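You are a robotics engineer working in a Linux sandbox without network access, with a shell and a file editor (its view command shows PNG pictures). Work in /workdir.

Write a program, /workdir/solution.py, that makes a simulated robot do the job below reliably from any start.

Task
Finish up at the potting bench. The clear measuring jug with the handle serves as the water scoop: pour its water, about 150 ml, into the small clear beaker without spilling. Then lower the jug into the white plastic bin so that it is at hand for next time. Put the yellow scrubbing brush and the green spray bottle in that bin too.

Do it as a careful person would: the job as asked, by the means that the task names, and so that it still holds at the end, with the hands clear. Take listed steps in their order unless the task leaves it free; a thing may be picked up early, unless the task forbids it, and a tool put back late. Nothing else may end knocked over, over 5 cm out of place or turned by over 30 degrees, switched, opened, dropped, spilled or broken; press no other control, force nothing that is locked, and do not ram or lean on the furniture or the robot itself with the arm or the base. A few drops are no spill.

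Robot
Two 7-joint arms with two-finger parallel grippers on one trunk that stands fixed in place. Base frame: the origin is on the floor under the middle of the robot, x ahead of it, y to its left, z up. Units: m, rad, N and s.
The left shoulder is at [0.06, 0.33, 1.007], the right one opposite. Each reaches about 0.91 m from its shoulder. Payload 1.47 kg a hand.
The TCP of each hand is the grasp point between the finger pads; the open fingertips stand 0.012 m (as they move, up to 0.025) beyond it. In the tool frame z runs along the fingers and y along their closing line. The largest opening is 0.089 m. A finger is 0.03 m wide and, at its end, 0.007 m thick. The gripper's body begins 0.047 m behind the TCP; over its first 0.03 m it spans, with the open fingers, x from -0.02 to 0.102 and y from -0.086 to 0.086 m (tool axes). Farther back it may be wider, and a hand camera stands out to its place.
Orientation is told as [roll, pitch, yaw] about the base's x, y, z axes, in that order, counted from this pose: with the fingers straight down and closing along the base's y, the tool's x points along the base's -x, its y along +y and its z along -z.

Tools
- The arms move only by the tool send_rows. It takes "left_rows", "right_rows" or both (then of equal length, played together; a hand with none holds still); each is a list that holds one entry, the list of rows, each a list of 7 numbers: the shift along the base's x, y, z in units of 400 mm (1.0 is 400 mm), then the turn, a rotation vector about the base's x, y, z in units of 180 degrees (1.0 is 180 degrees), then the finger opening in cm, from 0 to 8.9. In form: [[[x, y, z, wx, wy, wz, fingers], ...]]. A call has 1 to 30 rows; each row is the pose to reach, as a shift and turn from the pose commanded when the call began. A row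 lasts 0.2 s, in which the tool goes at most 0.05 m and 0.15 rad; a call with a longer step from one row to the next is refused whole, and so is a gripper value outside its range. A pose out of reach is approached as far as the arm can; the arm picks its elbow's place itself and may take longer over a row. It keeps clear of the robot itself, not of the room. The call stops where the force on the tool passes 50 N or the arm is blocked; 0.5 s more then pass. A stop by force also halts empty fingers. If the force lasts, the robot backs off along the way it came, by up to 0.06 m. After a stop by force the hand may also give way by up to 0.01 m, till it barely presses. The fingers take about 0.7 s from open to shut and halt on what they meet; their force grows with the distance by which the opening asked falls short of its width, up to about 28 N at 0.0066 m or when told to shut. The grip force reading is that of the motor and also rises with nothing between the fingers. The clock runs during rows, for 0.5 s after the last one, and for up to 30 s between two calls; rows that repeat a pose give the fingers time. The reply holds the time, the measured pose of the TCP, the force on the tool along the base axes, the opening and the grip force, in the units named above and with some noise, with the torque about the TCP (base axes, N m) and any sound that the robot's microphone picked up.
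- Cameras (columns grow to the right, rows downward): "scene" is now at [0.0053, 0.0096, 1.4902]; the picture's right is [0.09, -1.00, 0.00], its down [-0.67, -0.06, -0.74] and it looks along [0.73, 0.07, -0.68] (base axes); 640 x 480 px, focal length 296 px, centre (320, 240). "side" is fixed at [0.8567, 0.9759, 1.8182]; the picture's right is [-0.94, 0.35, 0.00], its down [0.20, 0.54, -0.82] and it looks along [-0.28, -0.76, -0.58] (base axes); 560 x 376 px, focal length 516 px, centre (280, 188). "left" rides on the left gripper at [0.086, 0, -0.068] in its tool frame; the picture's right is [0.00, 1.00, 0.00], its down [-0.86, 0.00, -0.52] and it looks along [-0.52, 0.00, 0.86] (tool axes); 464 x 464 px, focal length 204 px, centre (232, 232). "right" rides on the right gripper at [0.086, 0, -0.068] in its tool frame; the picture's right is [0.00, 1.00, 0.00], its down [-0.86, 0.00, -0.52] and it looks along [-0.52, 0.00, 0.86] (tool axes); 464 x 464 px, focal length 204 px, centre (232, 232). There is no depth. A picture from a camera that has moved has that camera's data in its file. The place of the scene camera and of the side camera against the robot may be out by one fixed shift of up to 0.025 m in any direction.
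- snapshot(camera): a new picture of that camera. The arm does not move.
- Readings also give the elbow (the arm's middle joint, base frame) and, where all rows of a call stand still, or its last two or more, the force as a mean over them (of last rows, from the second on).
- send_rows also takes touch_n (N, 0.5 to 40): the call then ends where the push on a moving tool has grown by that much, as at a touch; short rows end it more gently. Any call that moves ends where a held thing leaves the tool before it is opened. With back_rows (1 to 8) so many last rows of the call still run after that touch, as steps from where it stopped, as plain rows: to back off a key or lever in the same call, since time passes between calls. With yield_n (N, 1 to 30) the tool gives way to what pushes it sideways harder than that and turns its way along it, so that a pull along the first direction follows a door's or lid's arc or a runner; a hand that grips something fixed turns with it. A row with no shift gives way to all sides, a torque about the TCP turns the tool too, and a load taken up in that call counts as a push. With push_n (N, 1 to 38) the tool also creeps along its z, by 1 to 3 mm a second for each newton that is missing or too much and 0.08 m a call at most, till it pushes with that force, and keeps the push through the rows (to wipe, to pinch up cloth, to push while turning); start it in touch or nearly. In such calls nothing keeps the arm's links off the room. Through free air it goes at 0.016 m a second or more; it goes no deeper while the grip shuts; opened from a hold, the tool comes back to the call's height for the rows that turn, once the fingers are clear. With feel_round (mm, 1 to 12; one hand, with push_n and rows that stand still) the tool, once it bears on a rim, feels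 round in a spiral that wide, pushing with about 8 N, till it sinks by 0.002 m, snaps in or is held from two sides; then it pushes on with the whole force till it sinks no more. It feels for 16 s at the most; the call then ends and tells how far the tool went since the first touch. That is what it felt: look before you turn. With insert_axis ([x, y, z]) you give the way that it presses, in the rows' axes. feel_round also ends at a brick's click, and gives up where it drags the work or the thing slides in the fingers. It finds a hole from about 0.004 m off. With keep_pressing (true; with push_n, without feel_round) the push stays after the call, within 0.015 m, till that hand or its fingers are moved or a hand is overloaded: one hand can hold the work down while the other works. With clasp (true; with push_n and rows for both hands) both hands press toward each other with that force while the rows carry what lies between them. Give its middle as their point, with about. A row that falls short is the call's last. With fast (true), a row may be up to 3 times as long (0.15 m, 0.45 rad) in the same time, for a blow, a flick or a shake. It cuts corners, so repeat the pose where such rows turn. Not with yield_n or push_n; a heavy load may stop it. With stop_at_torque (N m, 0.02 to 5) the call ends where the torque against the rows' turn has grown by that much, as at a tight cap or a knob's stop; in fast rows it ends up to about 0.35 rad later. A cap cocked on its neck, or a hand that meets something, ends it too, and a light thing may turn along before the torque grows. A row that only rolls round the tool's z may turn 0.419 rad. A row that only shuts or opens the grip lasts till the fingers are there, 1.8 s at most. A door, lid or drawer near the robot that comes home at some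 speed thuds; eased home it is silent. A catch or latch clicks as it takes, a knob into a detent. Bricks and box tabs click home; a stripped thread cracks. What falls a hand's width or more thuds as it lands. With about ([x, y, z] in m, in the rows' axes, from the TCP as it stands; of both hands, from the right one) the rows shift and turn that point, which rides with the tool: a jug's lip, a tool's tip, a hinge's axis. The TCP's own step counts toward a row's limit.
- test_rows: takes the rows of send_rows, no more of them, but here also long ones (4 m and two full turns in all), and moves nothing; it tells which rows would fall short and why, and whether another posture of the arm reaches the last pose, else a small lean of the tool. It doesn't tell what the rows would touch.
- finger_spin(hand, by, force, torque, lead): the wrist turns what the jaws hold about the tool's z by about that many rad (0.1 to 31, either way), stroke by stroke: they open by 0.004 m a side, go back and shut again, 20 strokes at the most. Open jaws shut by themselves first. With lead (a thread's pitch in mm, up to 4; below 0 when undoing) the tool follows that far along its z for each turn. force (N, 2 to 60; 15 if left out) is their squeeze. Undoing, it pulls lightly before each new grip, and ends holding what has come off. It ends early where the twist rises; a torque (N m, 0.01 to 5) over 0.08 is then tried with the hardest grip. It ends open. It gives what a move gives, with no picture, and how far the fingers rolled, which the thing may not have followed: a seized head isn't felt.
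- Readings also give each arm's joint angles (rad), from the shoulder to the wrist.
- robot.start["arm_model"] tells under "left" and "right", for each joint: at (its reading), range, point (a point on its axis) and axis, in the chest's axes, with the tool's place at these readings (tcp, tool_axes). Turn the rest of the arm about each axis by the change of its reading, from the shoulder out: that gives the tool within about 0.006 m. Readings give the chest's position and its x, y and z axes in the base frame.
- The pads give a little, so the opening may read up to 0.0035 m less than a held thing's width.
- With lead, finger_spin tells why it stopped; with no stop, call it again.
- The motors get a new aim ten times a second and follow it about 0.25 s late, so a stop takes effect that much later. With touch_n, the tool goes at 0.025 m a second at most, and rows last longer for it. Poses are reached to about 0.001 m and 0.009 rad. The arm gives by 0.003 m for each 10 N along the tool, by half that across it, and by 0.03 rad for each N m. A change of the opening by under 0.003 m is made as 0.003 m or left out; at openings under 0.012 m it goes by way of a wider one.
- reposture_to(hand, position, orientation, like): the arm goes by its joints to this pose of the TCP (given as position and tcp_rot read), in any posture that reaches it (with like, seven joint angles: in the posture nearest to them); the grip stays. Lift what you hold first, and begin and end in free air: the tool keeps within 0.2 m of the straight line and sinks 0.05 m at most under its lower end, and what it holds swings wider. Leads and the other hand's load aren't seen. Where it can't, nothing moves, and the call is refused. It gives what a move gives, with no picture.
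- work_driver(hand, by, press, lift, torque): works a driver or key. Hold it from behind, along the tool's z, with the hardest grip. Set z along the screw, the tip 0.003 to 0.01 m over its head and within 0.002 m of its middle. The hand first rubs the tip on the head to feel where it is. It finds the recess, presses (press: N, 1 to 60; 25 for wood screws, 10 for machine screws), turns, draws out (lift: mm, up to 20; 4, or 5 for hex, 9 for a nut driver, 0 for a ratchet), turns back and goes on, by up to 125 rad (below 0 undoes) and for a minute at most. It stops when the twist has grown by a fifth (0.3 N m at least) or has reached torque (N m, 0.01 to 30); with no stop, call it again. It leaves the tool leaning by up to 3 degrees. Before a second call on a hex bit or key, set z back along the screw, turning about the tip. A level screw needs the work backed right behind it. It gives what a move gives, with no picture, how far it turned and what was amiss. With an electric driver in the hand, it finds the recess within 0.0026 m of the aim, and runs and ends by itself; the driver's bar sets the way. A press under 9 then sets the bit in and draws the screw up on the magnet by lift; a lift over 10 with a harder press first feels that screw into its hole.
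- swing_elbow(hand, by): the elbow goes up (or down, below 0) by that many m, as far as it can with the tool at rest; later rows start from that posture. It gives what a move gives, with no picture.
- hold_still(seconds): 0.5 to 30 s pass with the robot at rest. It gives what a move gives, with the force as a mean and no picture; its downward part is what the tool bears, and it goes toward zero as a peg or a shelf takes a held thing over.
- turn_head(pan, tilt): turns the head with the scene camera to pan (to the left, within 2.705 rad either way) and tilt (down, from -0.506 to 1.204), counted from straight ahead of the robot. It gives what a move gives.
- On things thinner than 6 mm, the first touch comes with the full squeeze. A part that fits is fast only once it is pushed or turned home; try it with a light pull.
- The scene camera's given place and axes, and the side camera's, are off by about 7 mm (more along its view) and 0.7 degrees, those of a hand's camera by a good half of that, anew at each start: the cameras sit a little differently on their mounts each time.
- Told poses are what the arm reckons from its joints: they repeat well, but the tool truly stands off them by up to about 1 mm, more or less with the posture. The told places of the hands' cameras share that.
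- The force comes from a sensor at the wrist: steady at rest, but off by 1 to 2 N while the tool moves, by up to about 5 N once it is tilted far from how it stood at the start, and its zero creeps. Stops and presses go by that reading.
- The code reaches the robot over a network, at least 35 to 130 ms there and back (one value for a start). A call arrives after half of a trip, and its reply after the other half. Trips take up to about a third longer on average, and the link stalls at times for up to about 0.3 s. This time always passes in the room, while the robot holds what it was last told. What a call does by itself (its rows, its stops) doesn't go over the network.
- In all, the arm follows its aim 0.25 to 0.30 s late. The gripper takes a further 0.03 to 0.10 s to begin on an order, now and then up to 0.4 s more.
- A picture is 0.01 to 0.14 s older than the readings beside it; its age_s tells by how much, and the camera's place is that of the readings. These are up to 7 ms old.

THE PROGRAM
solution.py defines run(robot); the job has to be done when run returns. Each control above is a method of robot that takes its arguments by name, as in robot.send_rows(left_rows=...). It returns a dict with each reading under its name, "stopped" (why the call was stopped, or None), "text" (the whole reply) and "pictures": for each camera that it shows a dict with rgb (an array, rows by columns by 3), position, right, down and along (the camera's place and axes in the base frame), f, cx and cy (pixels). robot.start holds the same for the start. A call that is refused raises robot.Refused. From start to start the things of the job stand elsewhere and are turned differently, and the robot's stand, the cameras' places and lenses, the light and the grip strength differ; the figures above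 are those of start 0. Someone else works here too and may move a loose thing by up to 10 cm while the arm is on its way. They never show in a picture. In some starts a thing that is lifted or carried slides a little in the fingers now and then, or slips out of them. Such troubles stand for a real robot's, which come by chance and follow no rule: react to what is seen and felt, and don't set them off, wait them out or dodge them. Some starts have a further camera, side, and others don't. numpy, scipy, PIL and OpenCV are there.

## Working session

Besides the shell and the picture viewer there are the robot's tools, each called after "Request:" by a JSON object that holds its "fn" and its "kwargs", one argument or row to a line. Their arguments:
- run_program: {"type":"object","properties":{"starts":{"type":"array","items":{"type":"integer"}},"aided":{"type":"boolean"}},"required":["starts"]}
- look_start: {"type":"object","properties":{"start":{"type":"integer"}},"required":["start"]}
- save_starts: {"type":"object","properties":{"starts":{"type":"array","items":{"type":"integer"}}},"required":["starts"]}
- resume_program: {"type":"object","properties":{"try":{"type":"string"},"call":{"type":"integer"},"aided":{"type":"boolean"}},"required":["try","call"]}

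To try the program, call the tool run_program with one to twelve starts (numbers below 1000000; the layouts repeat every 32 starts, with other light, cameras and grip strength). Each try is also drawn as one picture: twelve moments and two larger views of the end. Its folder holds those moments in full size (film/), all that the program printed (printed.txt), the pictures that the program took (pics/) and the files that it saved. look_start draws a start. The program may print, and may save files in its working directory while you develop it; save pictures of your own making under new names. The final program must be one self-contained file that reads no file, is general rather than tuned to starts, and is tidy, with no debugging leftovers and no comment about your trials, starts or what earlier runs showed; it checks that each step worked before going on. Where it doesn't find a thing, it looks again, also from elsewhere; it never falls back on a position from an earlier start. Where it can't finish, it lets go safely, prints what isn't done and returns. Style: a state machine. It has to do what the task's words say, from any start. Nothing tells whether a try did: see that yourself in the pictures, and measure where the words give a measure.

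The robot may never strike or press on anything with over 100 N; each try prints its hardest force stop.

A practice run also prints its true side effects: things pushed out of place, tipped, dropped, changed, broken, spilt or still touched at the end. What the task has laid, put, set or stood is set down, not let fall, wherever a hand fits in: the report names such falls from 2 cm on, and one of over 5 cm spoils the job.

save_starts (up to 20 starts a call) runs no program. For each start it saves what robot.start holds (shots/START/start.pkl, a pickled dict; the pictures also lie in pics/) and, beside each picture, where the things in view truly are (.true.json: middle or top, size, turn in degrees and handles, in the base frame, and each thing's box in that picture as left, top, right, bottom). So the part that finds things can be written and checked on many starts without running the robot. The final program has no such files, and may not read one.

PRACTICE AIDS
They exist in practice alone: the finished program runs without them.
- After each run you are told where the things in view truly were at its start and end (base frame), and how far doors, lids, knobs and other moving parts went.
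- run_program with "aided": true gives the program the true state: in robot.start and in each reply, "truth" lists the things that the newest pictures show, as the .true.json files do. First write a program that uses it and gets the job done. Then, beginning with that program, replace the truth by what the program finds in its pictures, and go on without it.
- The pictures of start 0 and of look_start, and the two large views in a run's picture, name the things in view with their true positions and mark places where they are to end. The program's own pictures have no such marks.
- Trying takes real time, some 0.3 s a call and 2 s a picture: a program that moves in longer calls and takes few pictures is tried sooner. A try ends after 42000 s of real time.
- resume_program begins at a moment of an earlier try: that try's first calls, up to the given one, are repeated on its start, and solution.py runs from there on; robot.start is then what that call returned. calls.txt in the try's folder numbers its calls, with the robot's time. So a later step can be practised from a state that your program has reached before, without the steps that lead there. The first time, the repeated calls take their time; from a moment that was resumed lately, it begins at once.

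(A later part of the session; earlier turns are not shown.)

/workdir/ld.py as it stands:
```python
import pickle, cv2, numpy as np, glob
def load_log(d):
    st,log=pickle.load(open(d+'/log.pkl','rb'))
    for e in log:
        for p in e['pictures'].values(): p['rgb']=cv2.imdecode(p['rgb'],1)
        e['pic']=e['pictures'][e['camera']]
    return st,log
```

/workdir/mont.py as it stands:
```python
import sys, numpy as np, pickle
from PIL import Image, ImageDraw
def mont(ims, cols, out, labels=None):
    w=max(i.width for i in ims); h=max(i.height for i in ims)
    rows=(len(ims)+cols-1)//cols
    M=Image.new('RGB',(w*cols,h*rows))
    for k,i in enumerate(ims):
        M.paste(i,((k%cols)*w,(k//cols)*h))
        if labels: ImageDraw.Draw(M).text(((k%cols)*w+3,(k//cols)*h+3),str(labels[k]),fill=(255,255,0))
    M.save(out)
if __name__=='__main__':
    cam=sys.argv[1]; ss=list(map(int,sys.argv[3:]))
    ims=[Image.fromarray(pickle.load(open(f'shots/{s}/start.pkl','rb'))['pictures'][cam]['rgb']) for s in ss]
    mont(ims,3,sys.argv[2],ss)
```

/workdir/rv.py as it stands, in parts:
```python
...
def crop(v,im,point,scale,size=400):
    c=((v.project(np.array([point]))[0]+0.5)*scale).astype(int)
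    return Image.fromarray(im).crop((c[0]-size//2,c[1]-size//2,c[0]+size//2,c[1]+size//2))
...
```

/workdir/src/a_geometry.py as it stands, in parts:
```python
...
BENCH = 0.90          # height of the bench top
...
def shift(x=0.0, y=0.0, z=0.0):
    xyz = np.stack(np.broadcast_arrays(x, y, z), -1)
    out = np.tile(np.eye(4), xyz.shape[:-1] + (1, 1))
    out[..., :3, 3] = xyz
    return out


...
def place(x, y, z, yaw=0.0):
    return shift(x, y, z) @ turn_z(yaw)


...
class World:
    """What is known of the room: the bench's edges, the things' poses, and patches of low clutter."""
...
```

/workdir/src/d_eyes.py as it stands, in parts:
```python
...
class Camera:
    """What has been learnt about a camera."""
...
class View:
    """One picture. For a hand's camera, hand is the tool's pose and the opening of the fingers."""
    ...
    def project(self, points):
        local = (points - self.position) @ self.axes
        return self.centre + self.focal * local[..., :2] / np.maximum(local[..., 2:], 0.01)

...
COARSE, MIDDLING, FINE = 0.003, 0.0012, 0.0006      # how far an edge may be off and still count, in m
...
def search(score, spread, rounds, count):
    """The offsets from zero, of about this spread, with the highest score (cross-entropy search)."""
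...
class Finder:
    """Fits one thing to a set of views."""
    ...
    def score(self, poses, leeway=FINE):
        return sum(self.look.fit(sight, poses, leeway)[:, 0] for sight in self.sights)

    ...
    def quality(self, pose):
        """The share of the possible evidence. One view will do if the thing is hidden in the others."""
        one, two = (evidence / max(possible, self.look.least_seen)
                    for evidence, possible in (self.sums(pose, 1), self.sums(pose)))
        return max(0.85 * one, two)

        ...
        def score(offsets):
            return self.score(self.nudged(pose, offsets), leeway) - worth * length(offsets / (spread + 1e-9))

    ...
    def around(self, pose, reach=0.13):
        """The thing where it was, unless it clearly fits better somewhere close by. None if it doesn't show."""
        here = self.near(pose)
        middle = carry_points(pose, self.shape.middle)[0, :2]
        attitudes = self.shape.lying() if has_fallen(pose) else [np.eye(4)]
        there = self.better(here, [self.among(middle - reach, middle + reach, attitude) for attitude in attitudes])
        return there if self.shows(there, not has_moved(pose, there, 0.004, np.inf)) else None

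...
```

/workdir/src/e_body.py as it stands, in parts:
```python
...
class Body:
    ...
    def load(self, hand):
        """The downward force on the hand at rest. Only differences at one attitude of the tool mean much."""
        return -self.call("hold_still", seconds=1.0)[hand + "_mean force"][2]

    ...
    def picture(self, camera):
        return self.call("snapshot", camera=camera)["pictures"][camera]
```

View /workdir/v/a.png

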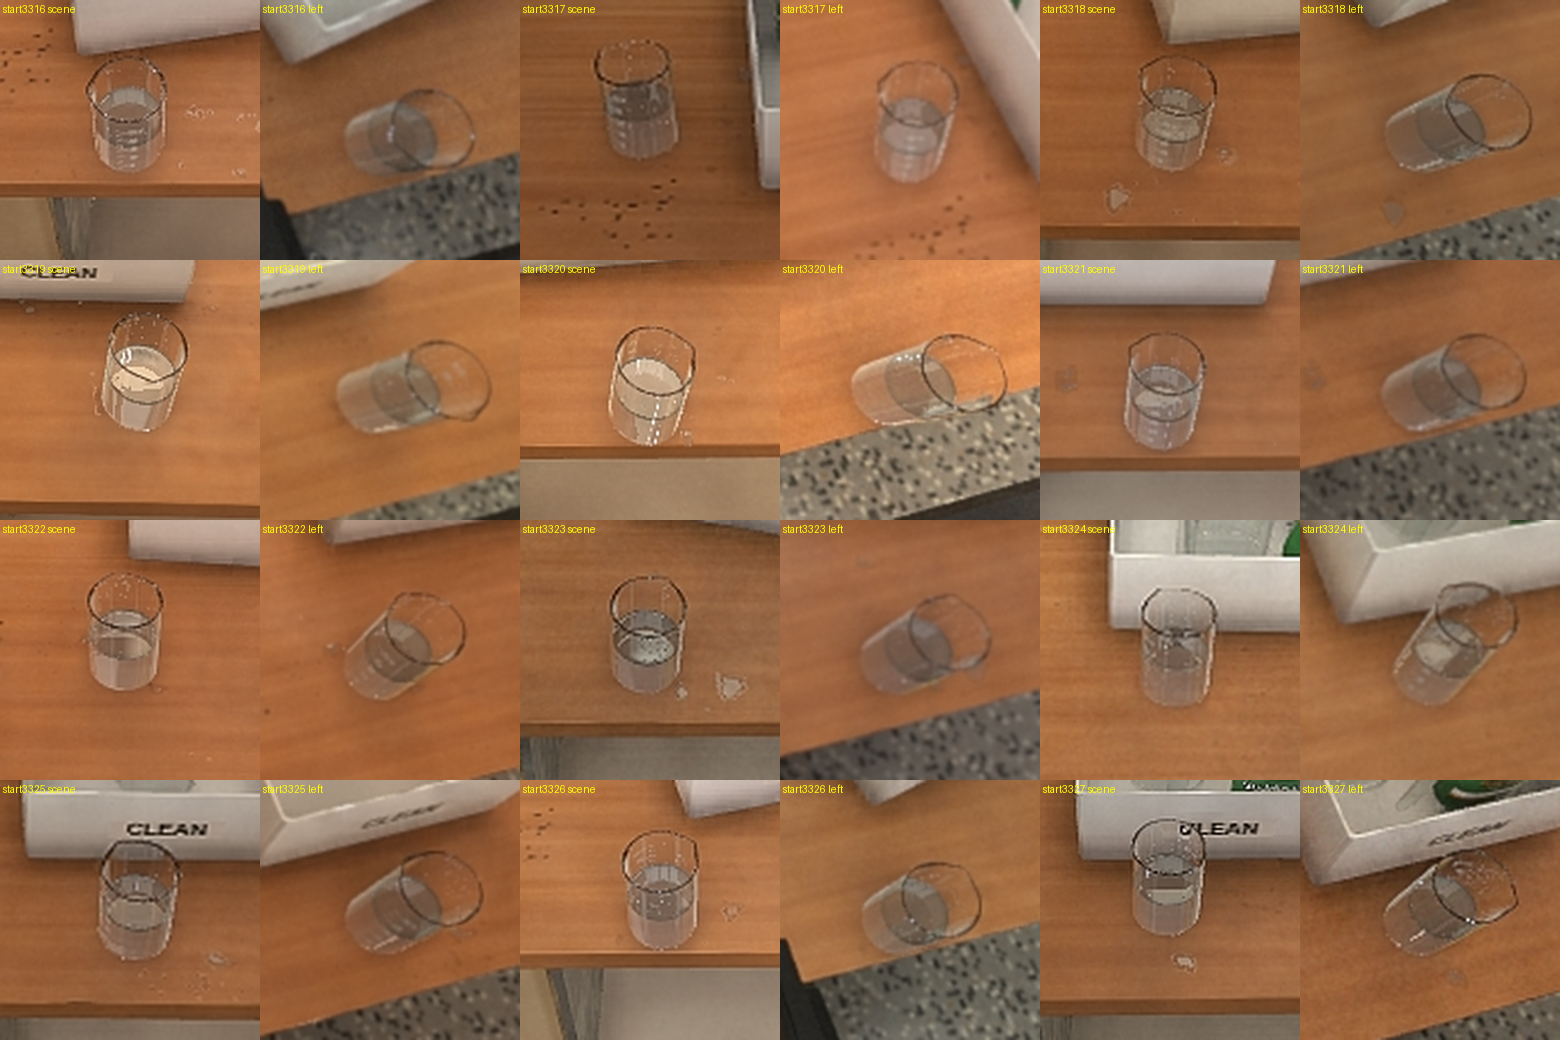

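```bash
cd /workdir && export OMP_NUM_THREADS=1 && cat > lev.py <<'EOF'
"""lev.py RUN BEAKERS: rings for 100, 150 and 200 ml drawn on the last head picture, aligned on the rim."""
from rv import *
runs=sorted(glob.glob(f'runs/{sys.argv[1]}_start*')); B=json.loads(sys.argv[2]); ims=[];labs=[]
R=0.0325
for r,b in zip(runs,B):
    f=sorted(glob.glob(r+'/pics/*_scene.json'))[-1]; j=json.load(open(f))
    rgb=np.array(Image.open(f[:-4]+'png').convert('RGB'))
    pic={k:np.array(j[k]) for k in ('position','right','down','along')}; pic.update(f=j['f'],cx=j['cx'],cy=j['cy'],rgb=rgb)
    v=View(pic,Camera()); P=Finder('beaker',[v],None); P.world=World(0.2,-1,{},[])
    pose=P.around(place(b[0],b[1],BENCH),0.04); pose=place(b[0],b[1],BENCH) if pose is None else pose
    S=6; im=cv2.resize(rgb,None,fx=S,fy=S,interpolation=cv2.INTER_CUBIC)
    toward=(v.position-pose[:3,3])[:2]; a0=np.arctan2(toward[1],toward[0])
    for ml,col in ((100,(255,0,0)),(150,(0,255,0)),(200,(0,120,255))):
        z=0.002+ml*1e-6/(np.pi*R*R); a=a0+np.linspace(-0.5,0.5,5)
        px=(v.project(pose[:3,3]+np.c_[R*np.cos(a),R*np.sin(a),np.full(5,z)])+0.5)*S-0.5
        for p in px: cv2.circle(im,tuple(int(x) for x in np.round(p)),2,col,-1)
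    ims.append(crop(v,im,pose[:3,3]+(0,0,0.05),S,330)); labs.append(r[-9:])
mont(ims,4,'v/b.png',labs)
EOF
timeout 400 python3 lev.py 032 "[[0.343,0.016],[0.652,0.149],[0.389,-0.099],[0.347,-0.108],[0.332,-0.119],[0.389,-0.089],[0.484,-0.021],[0.414,-0.034],[0.601,-0.062],[0.428,-0.062],[0.386,0.025],[0.45,-0.043]]" && python3 - <<'EOF'
import glob,sys
sys.path.insert(0,'/workdir')
from PIL import Image
from mont import mont
ims=[];labs=[]
for r in sorted(glob.glob('/workdir/runs/032_start*')):
    f=sorted(glob.glob(r+'/pics/*_scene.png'))[-1]
    ims.append(Image.open(f).convert('RGB').crop((100,40,540,370))); labs.append(r[-9:])
mont(ims,4,'/workdir/v/c.png',labs)
EOF
```

```text
(no output)
```

View /workdir/v/b.png

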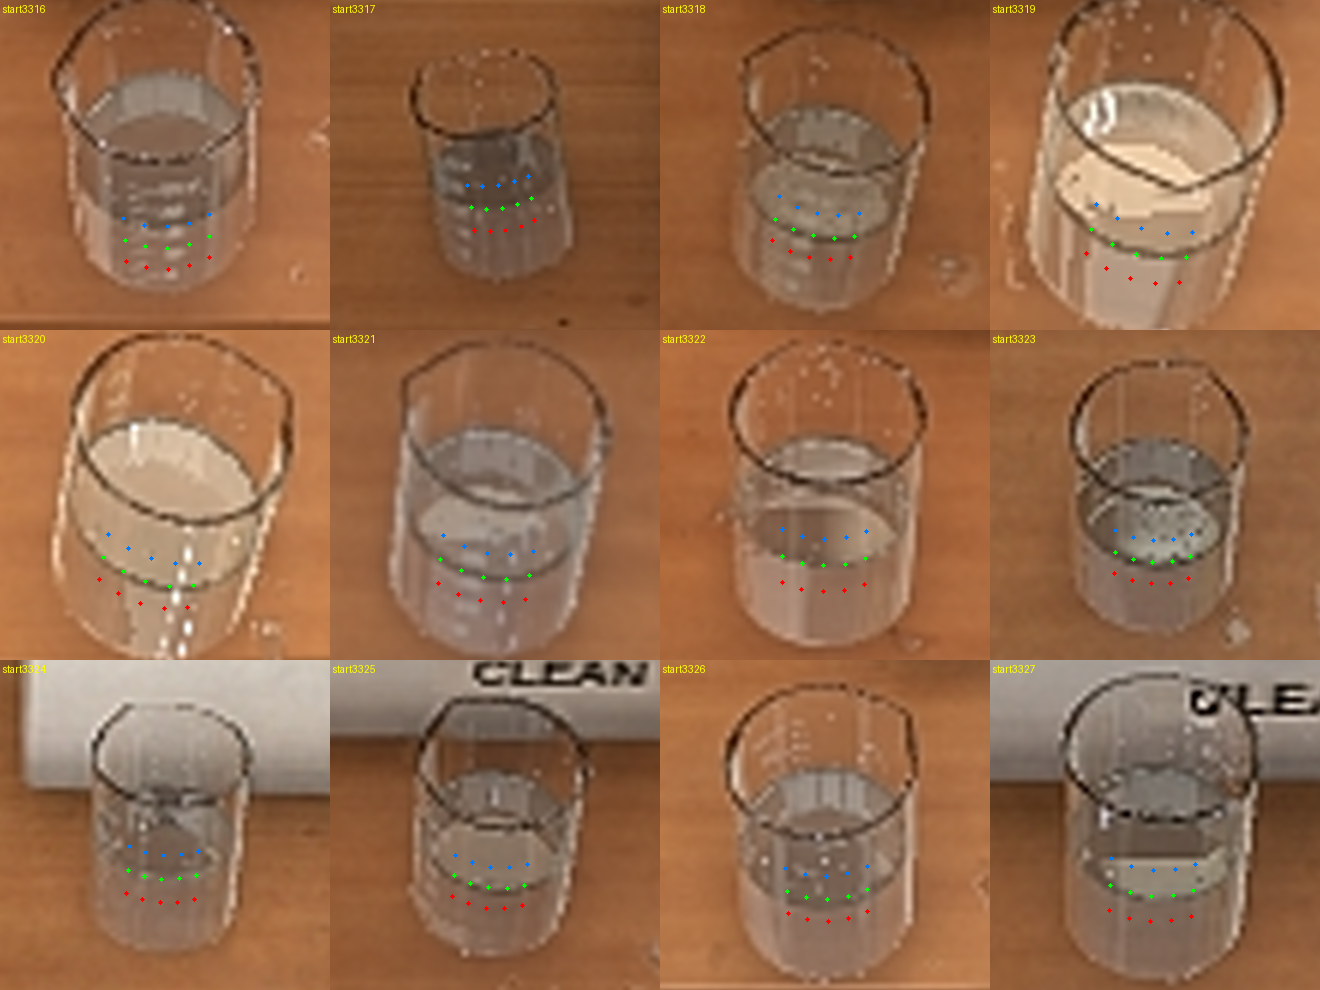

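View /workdir/v/c.png

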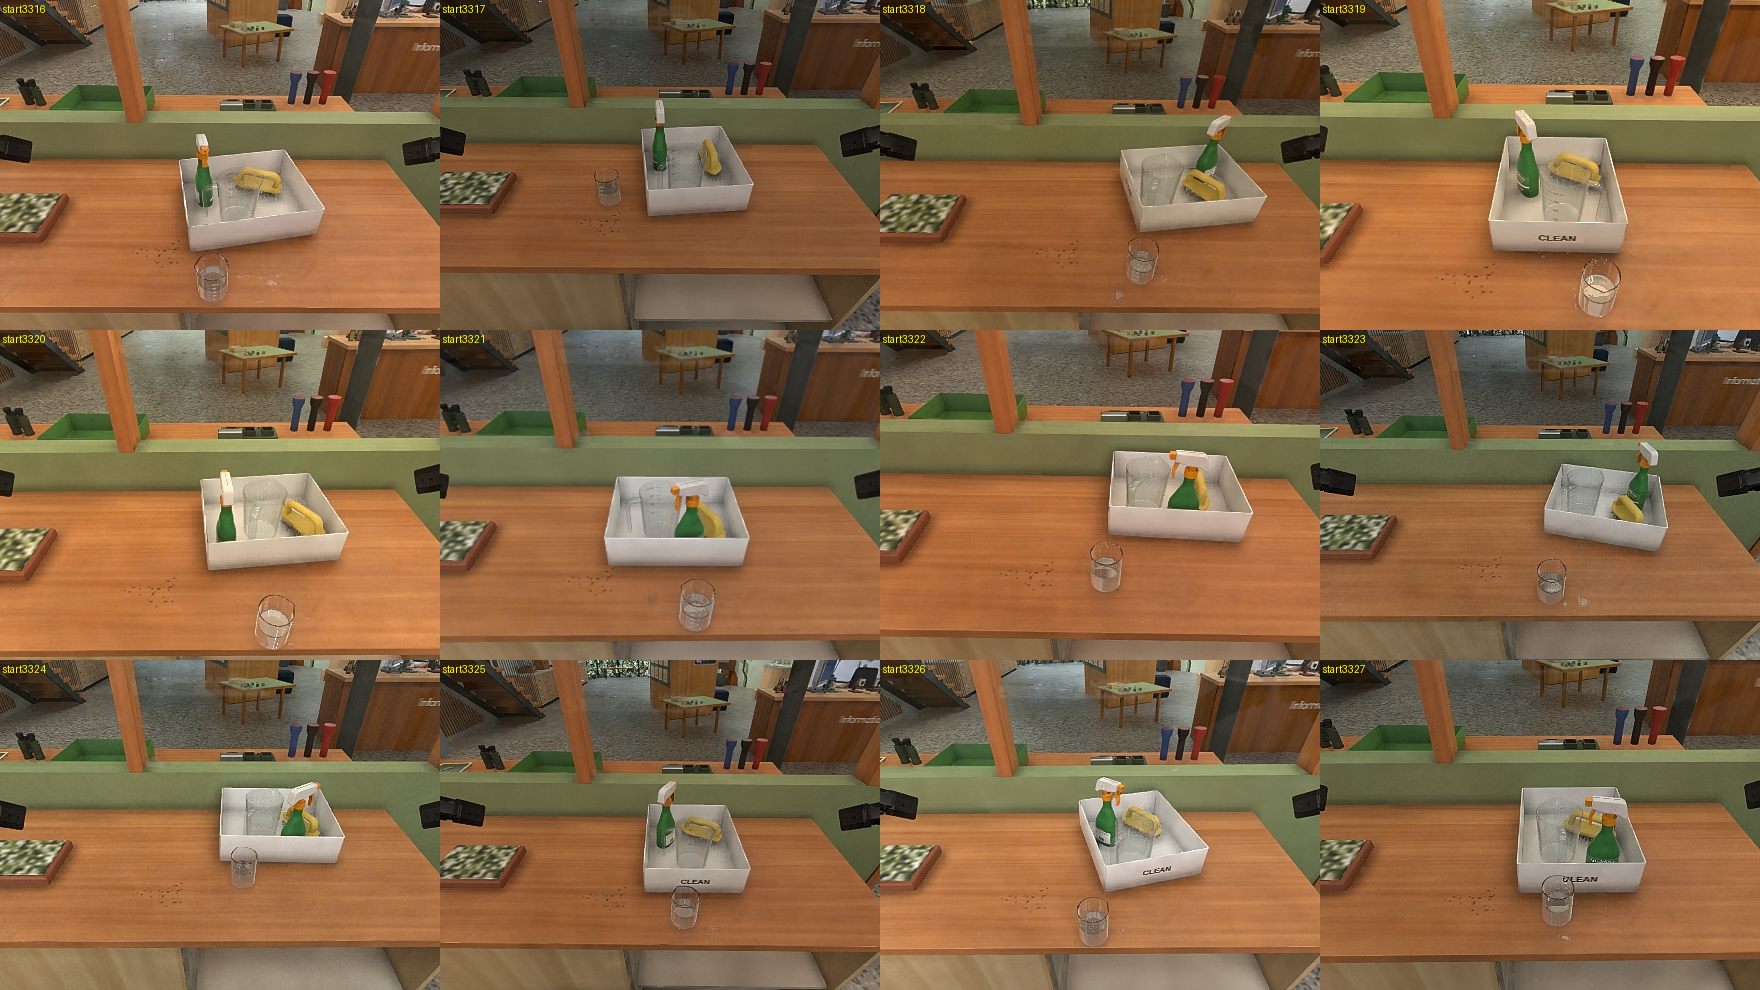

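```bash
cd /workdir && export OMP_NUM_THREADS=1 && cat > lev.py <<'EOF'
"""lev.py RUN BEAKERS: marks for 100, 150 and 200 ml, the rim and the foot, on the last head picture."""
from rv import *
runs=sorted(glob.glob(f'runs/{sys.argv[1]}_start*')); B=json.loads(sys.argv[2]); ims=[];labs=[]
R=0.0325
for r,b in zip(runs,B):
    f=sorted(glob.glob(r+'/pics/*_scene.json'))[-1]; j=json.load(open(f))
    rgb=np.array(Image.open(f[:-4]+'png').convert('RGB'))
    pic={k:np.array(j[k]) for k in ('position','right','down','along')}; pic.update(f=j['f'],cx=j['cx'],cy=j['cy'],rgb=rgb)
    v=View(pic,Camera()); P=Finder('beaker',[v],None); base=place(b[0],b[1],BENCH)
    tries=[search(lambda o:P.score(shift(*(o+s).T)@base,MIDDLING),(0.012,0.012,0.012),12,300)+s for s in np.array([(0,0,0),(.015,0,0),(-.015,0,0),(0,0,.015),(0,0,-.015)])]
    poses=shift(*np.array(tries).T)@base; pose=poses[np.argmax(P.score(poses))]
    print(r[-4:],np.round(1000*(pose-base)[:3,3]),round(P.quality(pose),2))
    S=6; im=cv2.resize(rgb,None,fx=S,fy=S,interpolation=cv2.INTER_CUBIC)
    toward=(v.position-pose[:3,3])[:2]; a0=np.arctan2(toward[1],toward[0])
    for z,col in [(0.002+ml*1e-6/(np.pi*R*R),c) for ml,c in ((100,(255,0,0)),(150,(0,255,0)),(200,(0,120,255)))]+[(0,(255,255,0)),(0.094,(255,255,0))]:
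        a=a0+np.linspace(-0.5,0.5,5)
        px=(v.project(pose[:3,3]+np.c_[R*np.cos(a),R*np.sin(a),np.full(5,z)])+0.5)*S-0.5
        for p in px: cv2.circle(im,tuple(int(x) for x in np.round(p)),2,col,-1)
    ims.append(crop(v,im,pose[:3,3]+(0,0,0.05),S,330)); labs.append(r[-9:])
mont(ims,4,'v/b.png',labs)
EOF
timeout 500 python3 lev.py 032 "[[0.343,0.016],[0.652,0.149],[0.389,-0.099],[0.347,-0.108],[0.332,-0.119],[0.389,-0.089],[0.484,-0.021],[0.414,-0.034],[0.601,-0.062],[0.428,-0.062],[0.386,0.025],[0.45,-0.043]]"
```

```text
3316 [-17.   0.  39.] 0.37
3317 [ 3.  8. 26.] 0.53
3318 [-8.  3. 26.] 0.51
3319 [-11.  -3.  32.] 0.46
3320 [-22.  11.  30.] 0.67
3321 [-22.  13.  18.] 0.53
3322 [-8.  8. 22.] 0.53
3323 [-8.  7. 22.] 0.6
3324 [-15.  -3.   5.] 0.51
3325 [-24.  -1.  31.] 0.37
3326 [ -7. -10.  30.] 0.59
3327 [ 9.  5. 24.] 0.53
```

View /workdir/v/b.png

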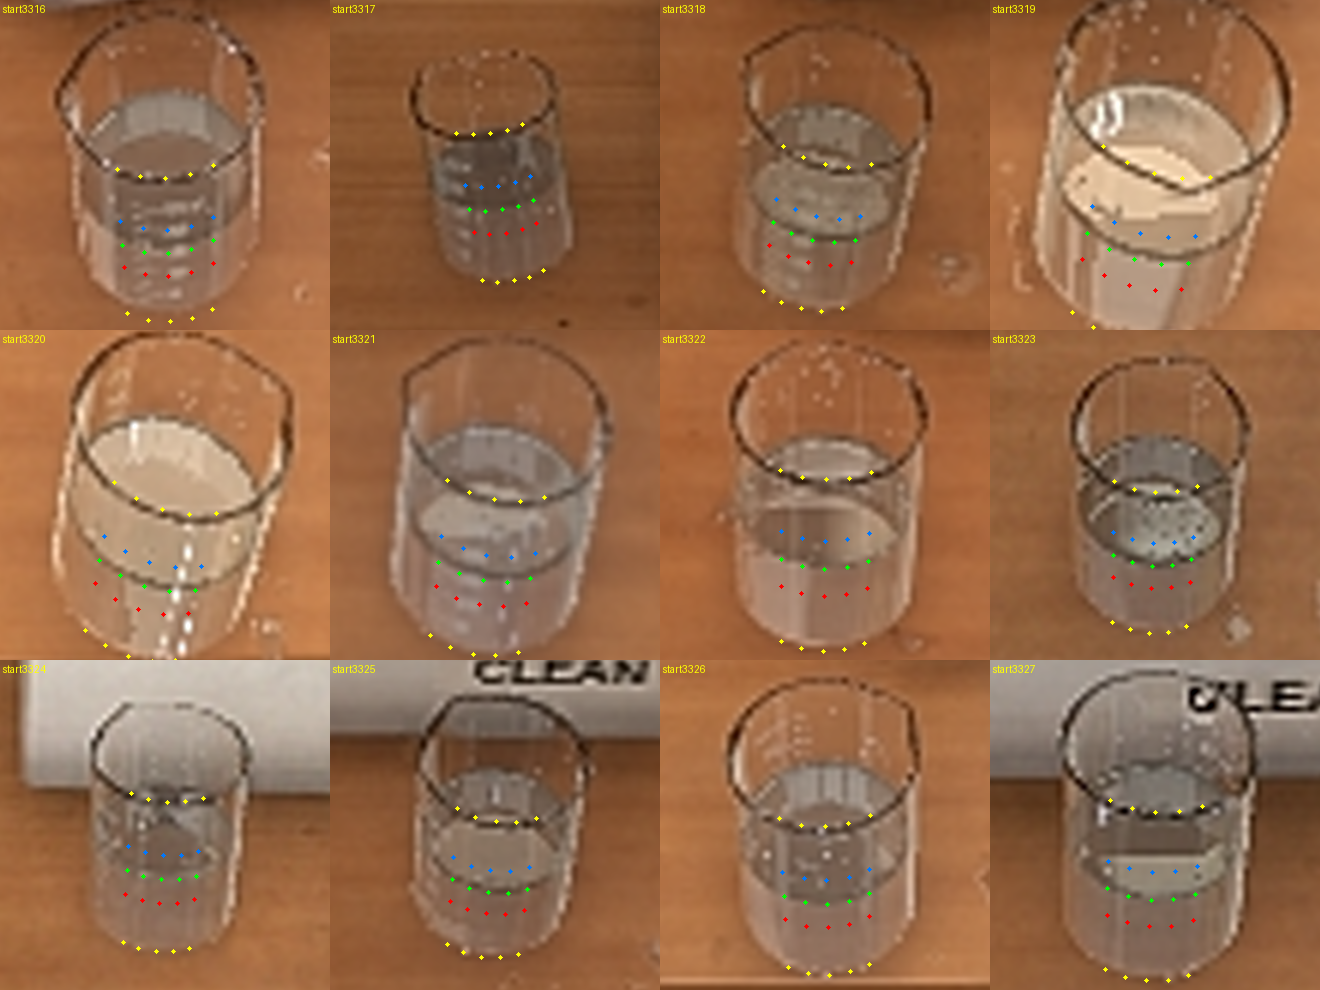

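View /workdir/runs/032_start3326/film.png

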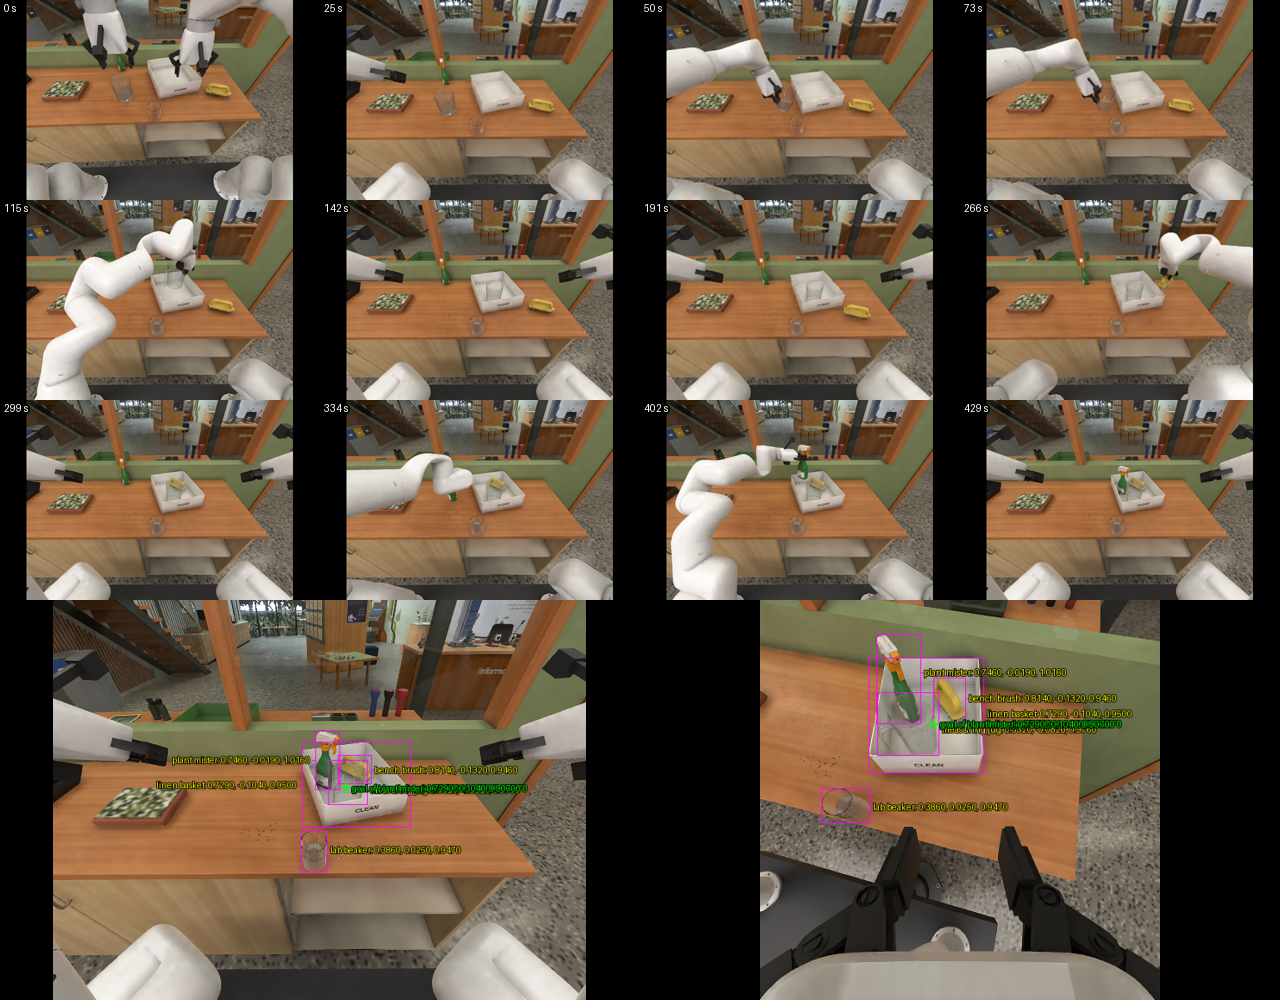

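Request:
{"fn": "run_program", "kwargs": {
  "starts": [3296,3297,3298,3299,3300,3301,3302,3303,3304,3305,3306,3307]
}}

```text
start 3296: the program ran to its end; ended at 309 s after 170 calls; force stops 0; side effects: none; picture: runs/033_start3296/film.png
truly, at the start (base frame, m): measuring jug middle [0.424, 0.272, 0.972], turned -126.0 degrees; lab beaker middle [0.462, -0.09, 0.947], turned 174.0 degrees; linen basket middle [0.769, -0.006, 0.95], turned 2.0 degrees; bench brush middle [0.671, -0.313, 0.942], turned 8.0 degrees; plant mister middle [0.664, 0.326, 1.012], turned -90.0 degrees
truly, at the end (base frame, m): measuring jug middle [0.739, 0.001, 0.976], turned 153.0 degrees; lab beaker middle [0.462, -0.09, 0.947], turned 174.0 degrees; linen basket middle [0.769, -0.006, 0.95], turned 1.0 degrees; bench brush middle [0.755, 0.107, 0.946], turned 152.0 degrees; plant mister middle [0.701, -0.124, 1.016], turned -179.0 degrees
truly, parts that move: plant mister trigger turns from 0 (shut) to 20 (open) degrees: -0 at the start, -0 to -0 on the way, -0 at the end
Done: the water is in the beaker; the jug, the brush and the spray bottle are in the bin.

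start 3297: the program ran to its end; ended at 329 s after 189 calls; force stops 0; side effects: plant mister on the floor; linen basket was pushed out of place; picture: runs/033_start3297/film.png
truly, at the start (base frame, m): measuring jug middle [0.522, 0.221, 0.972], turned -42.0 degrees; lab beaker middle [0.47, -0.031, 0.947], turned -121.0 degrees; linen basket middle [0.751, -0.135, 0.95], turned -94.0 degrees; bench brush middle [0.607, -0.435, 0.942], turned -10.0 degrees; plant mister middle [0.775, 0.194, 1.012], turned -126.0 degrees
truly, at the end (base frame, m): measuring jug middle [0.618, -0.12, 0.976], turned -101.0 degrees; lab beaker middle [0.468, -0.03, 0.948], turned -120.0 degrees; linen basket middle [0.655, -0.162, 0.95], turned -104.0 degrees; bench brush middle [0.746, -0.185, 0.946], turned 46.0 degrees; plant mister middle [0.005, 0.827, 0.022], turned -53.0 degrees
truly, parts that move: plant mister trigger turns from 0 (shut) to 20 (open) degrees: -0 at the start, -0 to -0 on the way, -0 at the end
Trouble in approach: the brush has been moved.
Not done: the spray bottle is not in the bin (no hand could take it there).

start 3298: the program ran to its end; ended at 341 s after 191 calls; force stops 0; side effects: none; picture: runs/033_start3298/film.png
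truly, at the start (base frame, m): measuring jug middle [0.491, 0.321, 0.972], turned 2.0 degrees; lab beaker middle [0.405, 0.001, 0.947], turned -75.0 degrees; linen basket middle [0.739, -0.129, 0.95], turned -12.0 degrees; bench brush middle [0.446, -0.216, 0.942], turned 32.0 degrees; plant mister middle [0.736, 0.175, 1.012], turned -152.0 degrees; plant mister trigger middle [0.763, 0.189, 1.08], turned to -0.0 degrees (shut 0.0, open 20.0)
truly, at the end (base frame, m): measuring jug middle [0.707, -0.056, 0.976], turned 97.0 degrees; lab beaker middle [0.405, 0.001, 0.947], turned -75.0 degrees; linen basket middle [0.739, -0.129, 0.95], turned -12.0 degrees; bench brush middle [0.719, -0.22, 0.946], turned 18.0 degrees; plant mister middle [0.637, -0.166, 1.016], turned -161.0 degrees; plant mister trigger middle [0.666, -0.156, 1.084], turned to -0.0 degrees (shut 0.0, open 20.0)
truly, parts that move: plant mister trigger turns from 0 (shut) to 20 (open) degrees: -0 at the start, -0 to -0 on the way, -0 at the end
Done: the water is in the beaker; the jug, the brush and the spray bottle are in the bin.

start 3299: the program ran to its end; ended at 240 s after 131 calls; force stops 0; side effects: none; picture: runs/033_start3299/film.png
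truly, at the start (base frame, m): measuring jug middle [0.511, 0.153, 0.972], turned 65.0 degrees; lab beaker middle [0.376, -0.135, 0.947], turned -17.0 degrees; linen basket middle [0.629, -0.205, 0.95], turned 180.0 degrees; bench brush middle [0.38, -0.365, 0.942], turned 66.0 degrees; plant mister middle [0.709, 0.175, 1.012], turned -150.0 degrees; plant mister trigger middle [0.736, 0.191, 1.08], turned to -0.0 degrees (shut 0.0, open 20.0)
truly, at the end (base frame, m): measuring jug middle [0.616, -0.157, 0.976], turned 87.0 degrees; lab beaker middle [0.376, -0.135, 0.947], turned -17.0 degrees; linen basket middle [0.629, -0.205, 0.95], turned 180.0 degrees; bench brush middle [0.696, -0.278, 0.946], turned 60.0 degrees; plant mister middle [0.554, -0.314, 1.016], turned 120.0 degrees; plant mister trigger middle [0.569, -0.341, 1.084], turned to -0.0 degrees (shut 0.0, open 20.0)
truly, parts that move: plant mister trigger turns from 0 (shut) to 20 (open) degrees: -0 at the start, -0 to -0 on the way, -0 at the end
Done: the water is in the beaker; the jug, the brush and the spray bottle are in the bin.

start 3300: the program ran to its end; ended at 256 s after 146 calls; force stops 0; side effects: none; picture: runs/033_start3300/film.png
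truly, at the start (base frame, m): measuring jug middle [0.639, 0.121, 0.972], turned 47.0 degrees; lab beaker middle [0.444, -0.063, 0.947], turned 108.0 degrees; linen basket middle [0.76, -0.194, 0.95], turned -89.0 degrees; bench brush middle [0.474, -0.213, 0.942], turned -80.0 degrees; plant mister middle [0.794, 0.369, 1.012], turned 50.0 degrees
truly, at the end (base frame, m): measuring jug middle [0.677, -0.153, 0.976], turned 121.0 degrees; lab beaker middle [0.444, -0.063, 0.947], turned 108.0 degrees; linen basket middle [0.76, -0.194, 0.95], turned -89.0 degrees; bench brush middle [0.841, -0.24, 0.946], turned 31.0 degrees; plant mister middle [0.782, -0.101, 1.016], turned 35.0 degrees
truly, parts that move: plant mister trigger turns from 0 (shut) to 20 (open) degrees: -0 at the start, -0 to -0 on the way, -0 at the end
Trouble in approach: the brush has been moved.
Done: the water is in the beaker; the jug, the brush and the spray bottle are in the bin.

start 3301: the program ran to its end; ended at 248 s after 127 calls; force stops 0; side effects: none; picture: runs/033_start3301/film.png
truly, at the start (base frame, m): measuring jug middle [0.449, 0.123, 0.972], turned 176.0 degrees; lab beaker middle [0.356, -0.064, 0.947], turned 23.0 degrees; linen basket middle [0.683, -0.416, 0.95], turned -1.0 degrees; bench brush middle [0.392, -0.412, 0.942], turned -70.0 degrees; plant mister middle [0.841, -0.033, 1.012], turned 143.0 degrees; moss tray middle [0.568, 0.35, 0.918], turned -90.0 degrees
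truly, at the end (base frame, m): measuring jug middle [0.705, -0.383, 0.976], turned -121.0 degrees; lab beaker middle [0.356, -0.064, 0.947], turned 23.0 degrees; linen basket middle [0.683, -0.416, 0.95], turned -1.0 degrees; bench brush middle [0.635, -0.509, 0.946], turned -1.0 degrees; plant mister middle [0.605, -0.312, 1.016], turned 119.0 degrees; plant mister trigger middle [0.62, -0.338, 1.084], turned to -0.0 degrees (shut 0.0, open 20.0); moss tray middle [0.568, 0.35, 0.918], turned -90.0 degrees
truly, parts that move: plant mister trigger turns from 0 (shut) to 20 (open) degrees: -0 at the start, -0 to -0 on the way, -0 at the end
Done: the water is in the beaker; the jug, the brush and the spray bottle are in the bin.

start 3302: the program ran to its end; ended at 301 s after 173 calls; force stops 0; side effects: none; picture: runs/033_start3302/film.png
truly, at the start (base frame, m): measuring jug middle [0.513, 0.162, 0.972], turned -42.0 degrees; lab beaker middle [0.45, -0.046, 0.947], turned 56.0 degrees; linen basket middle [0.717, -0.155, 0.95], turned -8.0 degrees; bench brush middle [0.425, -0.252, 0.942], turned 118.0 degrees; plant mister middle [0.701, 0.148, 1.012], turned 0.0 degrees; plant mister trigger middle [0.67, 0.148, 1.08], turned to -0.0 degrees (shut 0.0, open 20.0)
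truly, at the end (base frame, m): measuring jug middle [0.693, -0.214, 0.976], turned -98.0 degrees; lab beaker middle [0.45, -0.046, 0.947], turned 56.0 degrees; linen basket middle [0.717, -0.155, 0.95], turned -8.0 degrees; bench brush middle [0.703, -0.058, 0.946], turned -8.0 degrees; plant mister middle [0.81, -0.101, 1.016], turned 38.0 degrees
truly, parts that move: plant mister trigger turns from 0 (shut) to 20 (open) degrees: -0 at the start, -0 to -0 on the way, -0 at the end
Done: the water is in the beaker; the jug, the brush and the spray bottle are in the bin.

start 3303: the program ran to its end; ended at 235 s after 128 calls; force stops 0; side effects: none; picture: runs/033_start3303/film.png
truly, at the start (base frame, m): measuring jug middle [0.695, 0.205, 0.972], turned 81.0 degrees; lab beaker middle [0.447, -0.03, 0.947], turned -152.0 degrees; linen basket middle [0.748, -0.1, 0.95], turned -90.0 degrees; bench brush middle [0.586, -0.335, 0.942], turned -179.0 degrees; plant mister middle [0.922, 0.281, 1.012], turned 173.0 degrees
truly, at the end (base frame, m): measuring jug middle [0.68, -0.07, 0.976], turned 115.0 degrees; lab beaker middle [0.447, -0.03, 0.947], turned -152.0 degrees; linen basket middle [0.748, -0.1, 0.95], turned -90.0 degrees; bench brush middle [0.827, -0.156, 0.946], turned -150.0 degrees; plant mister middle [0.816, -0.014, 1.016], turned 149.0 degrees
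truly, parts that move: plant mister trigger turns from 0 (shut) to 20 (open) degrees: -0 at the start, -0 to -0 on the way, -0 at the end
Done: the water is in the beaker; the jug, the brush and the spray bottle are in the bin.

start 3304: the program ran to its end; ended at 458 s after 240 calls; force stops 0; side effects: none; picture: runs/033_start3304/film.png
truly, at the start (base frame, m): measuring jug middle [0.623, 0.132, 0.972], turned 122.0 degrees; lab beaker middle [0.472, 0.097, 0.947], turned -86.0 degrees; linen basket middle [0.747, -0.243, 0.95], turned 93.0 degrees; bench brush middle [0.408, -0.183, 0.942], turned 136.0 degrees; plant mister middle [0.831, 0.244, 1.012], turned 112.0 degrees
truly, at the end (base frame, m): measuring jug middle [0.751, -0.238, 0.976], turned 92.0 degrees; lab beaker middle [0.472, 0.097, 0.947], turned -86.0 degrees; linen basket middle [0.747, -0.243, 0.95], turned 93.0 degrees; bench brush middle [0.645, -0.304, 0.946], turned 93.0 degrees; plant mister middle [0.61, -0.149, 1.016], turned 124.0 degrees; plant mister trigger middle [0.628, -0.174, 1.084], turned to -0.0 degrees (shut 0.0, open 20.0)
truly, parts that move: plant mister trigger turns from 0 (shut) to 20 (open) degrees: -0 at the start, -0 to -0 on the way, -0 at the end
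Done: the water is in the beaker; the jug, the brush and the spray bottle are in the bin.

start 3305: the program ran to its end; ended at 230 s after 129 calls; force stops 0; side effects: none; picture: runs/033_start3305/film.png
truly, at the start (base frame, m): measuring jug middle [0.42, 0.25, 0.972], turned 86.0 degrees; lab beaker middle [0.38, -0.079, 0.947], turned 119.0 degrees; linen basket middle [0.664, -0.195, 0.95], turned -93.0 degrees; bench brush middle [0.563, -0.421, 0.942], turned 174.0 degrees; plant mister middle [0.636, 0.216, 1.012], turned 116.0 degrees; plant mister trigger middle [0.649, 0.189, 1.08], turned to -0.0 degrees (shut 0.0, open 20.0)
truly, at the end (base frame, m): measuring jug middle [0.613, -0.167, 0.976], turned 121.0 degrees; lab beaker middle [0.38, -0.079, 0.947], turned 119.0 degrees; linen basket middle [0.664, -0.195, 0.95], turned -93.0 degrees; bench brush middle [0.735, -0.283, 0.946], turned -153.0 degrees; plant mister middle [0.744, -0.128, 1.016], turned 88.0 degrees
truly, parts that move: plant mister trigger turns from 0 (shut) to 20 (open) degrees: -0 at the start, -0 to -0 on the way, -0 at the end
Done: the water is in the beaker; the jug, the brush and the spray bottle are in the bin.

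start 3306: the program ran to its end; ended at 369 s after 192 calls; force stops 0; side effects: plant mister is still touched; picture: runs/033_start3306/film.png
truly, at the start (base frame, m): measuring jug middle [0.577, 0.065, 0.972], turned 12.0 degrees; lab beaker middle [0.446, -0.092, 0.947], turned -57.0 degrees; linen basket middle [0.709, -0.237, 0.95], turned -169.0 degrees; bench brush middle [0.434, -0.398, 0.942], turned 127.0 degrees; plant mister middle [0.763, 0.19, 1.012], turned 139.0 degrees
truly, at the end (base frame, m): measuring jug middle [0.685, -0.187, 0.976], turned 142.0 degrees; lab beaker middle [0.446, -0.092, 0.947], turned -57.0 degrees; linen basket middle [0.709, -0.237, 0.95], turned -169.0 degrees; bench brush middle [0.687, -0.339, 0.946], turned -138.0 degrees; plant mister middle [0.328, 0.303, 1.265], turned 168.0 degrees; plant mister trigger middle [0.379, 0.293, 1.318], turned to -0.0 degrees (shut 0.0, open 20.0)
truly, parts that move: plant mister trigger turns from 0 (shut) to 20 (open) degrees: -0 at the start, -0 to -0 on the way, -0 at the end
Trouble in bring_to_beaker: the left hand was stopped: stopped in row 8 (left hand): the held thing left the tool; the commanded pose is now the measured one.
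Trouble in set_down: the left hand was stopped: stopped in row 16 (left hand): the force on the tool changed by as much as was asked; the commanded pose now lies on the row's line, as far along as the tool got.
Not done: the spray bottle is not in the bin (no hand could take it there).

start 3307: the program ran to its end; ended at 233 s after 129 calls; force stops 0; side effects: none; picture: runs/033_start3307/film.png
truly, at the start (base frame, m): measuring jug middle [0.652, 0.191, 0.972], turned 73.0 degrees; lab beaker middle [0.496, 0.052, 0.947], turned -161.0 degrees; linen basket middle [0.781, -0.228, 0.95], turned -165.0 degrees; bench brush middle [0.462, -0.221, 0.942], turned -154.0 degrees; plant mister middle [0.791, 0.164, 1.012], turned -86.0 degrees; plant mister trigger middle [0.79, 0.195, 1.08], turned to -0.0 degrees (shut 0.0, open 20.0)
truly, at the end (base frame, m): measuring jug middle [0.714, -0.184, 0.976], turned 134.0 degrees; lab beaker middle [0.496, 0.052, 0.947], turned -161.0 degrees; linen basket middle [0.781, -0.228, 0.95], turned -165.0 degrees; bench brush middle [0.763, -0.329, 0.946], turned -135.0 degrees; plant mister middle [0.822, -0.101, 1.016], turned -166.0 degrees
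truly, parts that move: plant mister trigger turns from 0 (shut) to 20 (open) degrees: -0 at the start, -0 to -0 on the way, -0 at the end
Done: the water is in the beaker; the jug, the brush and the spray bottle are in the bin.
```

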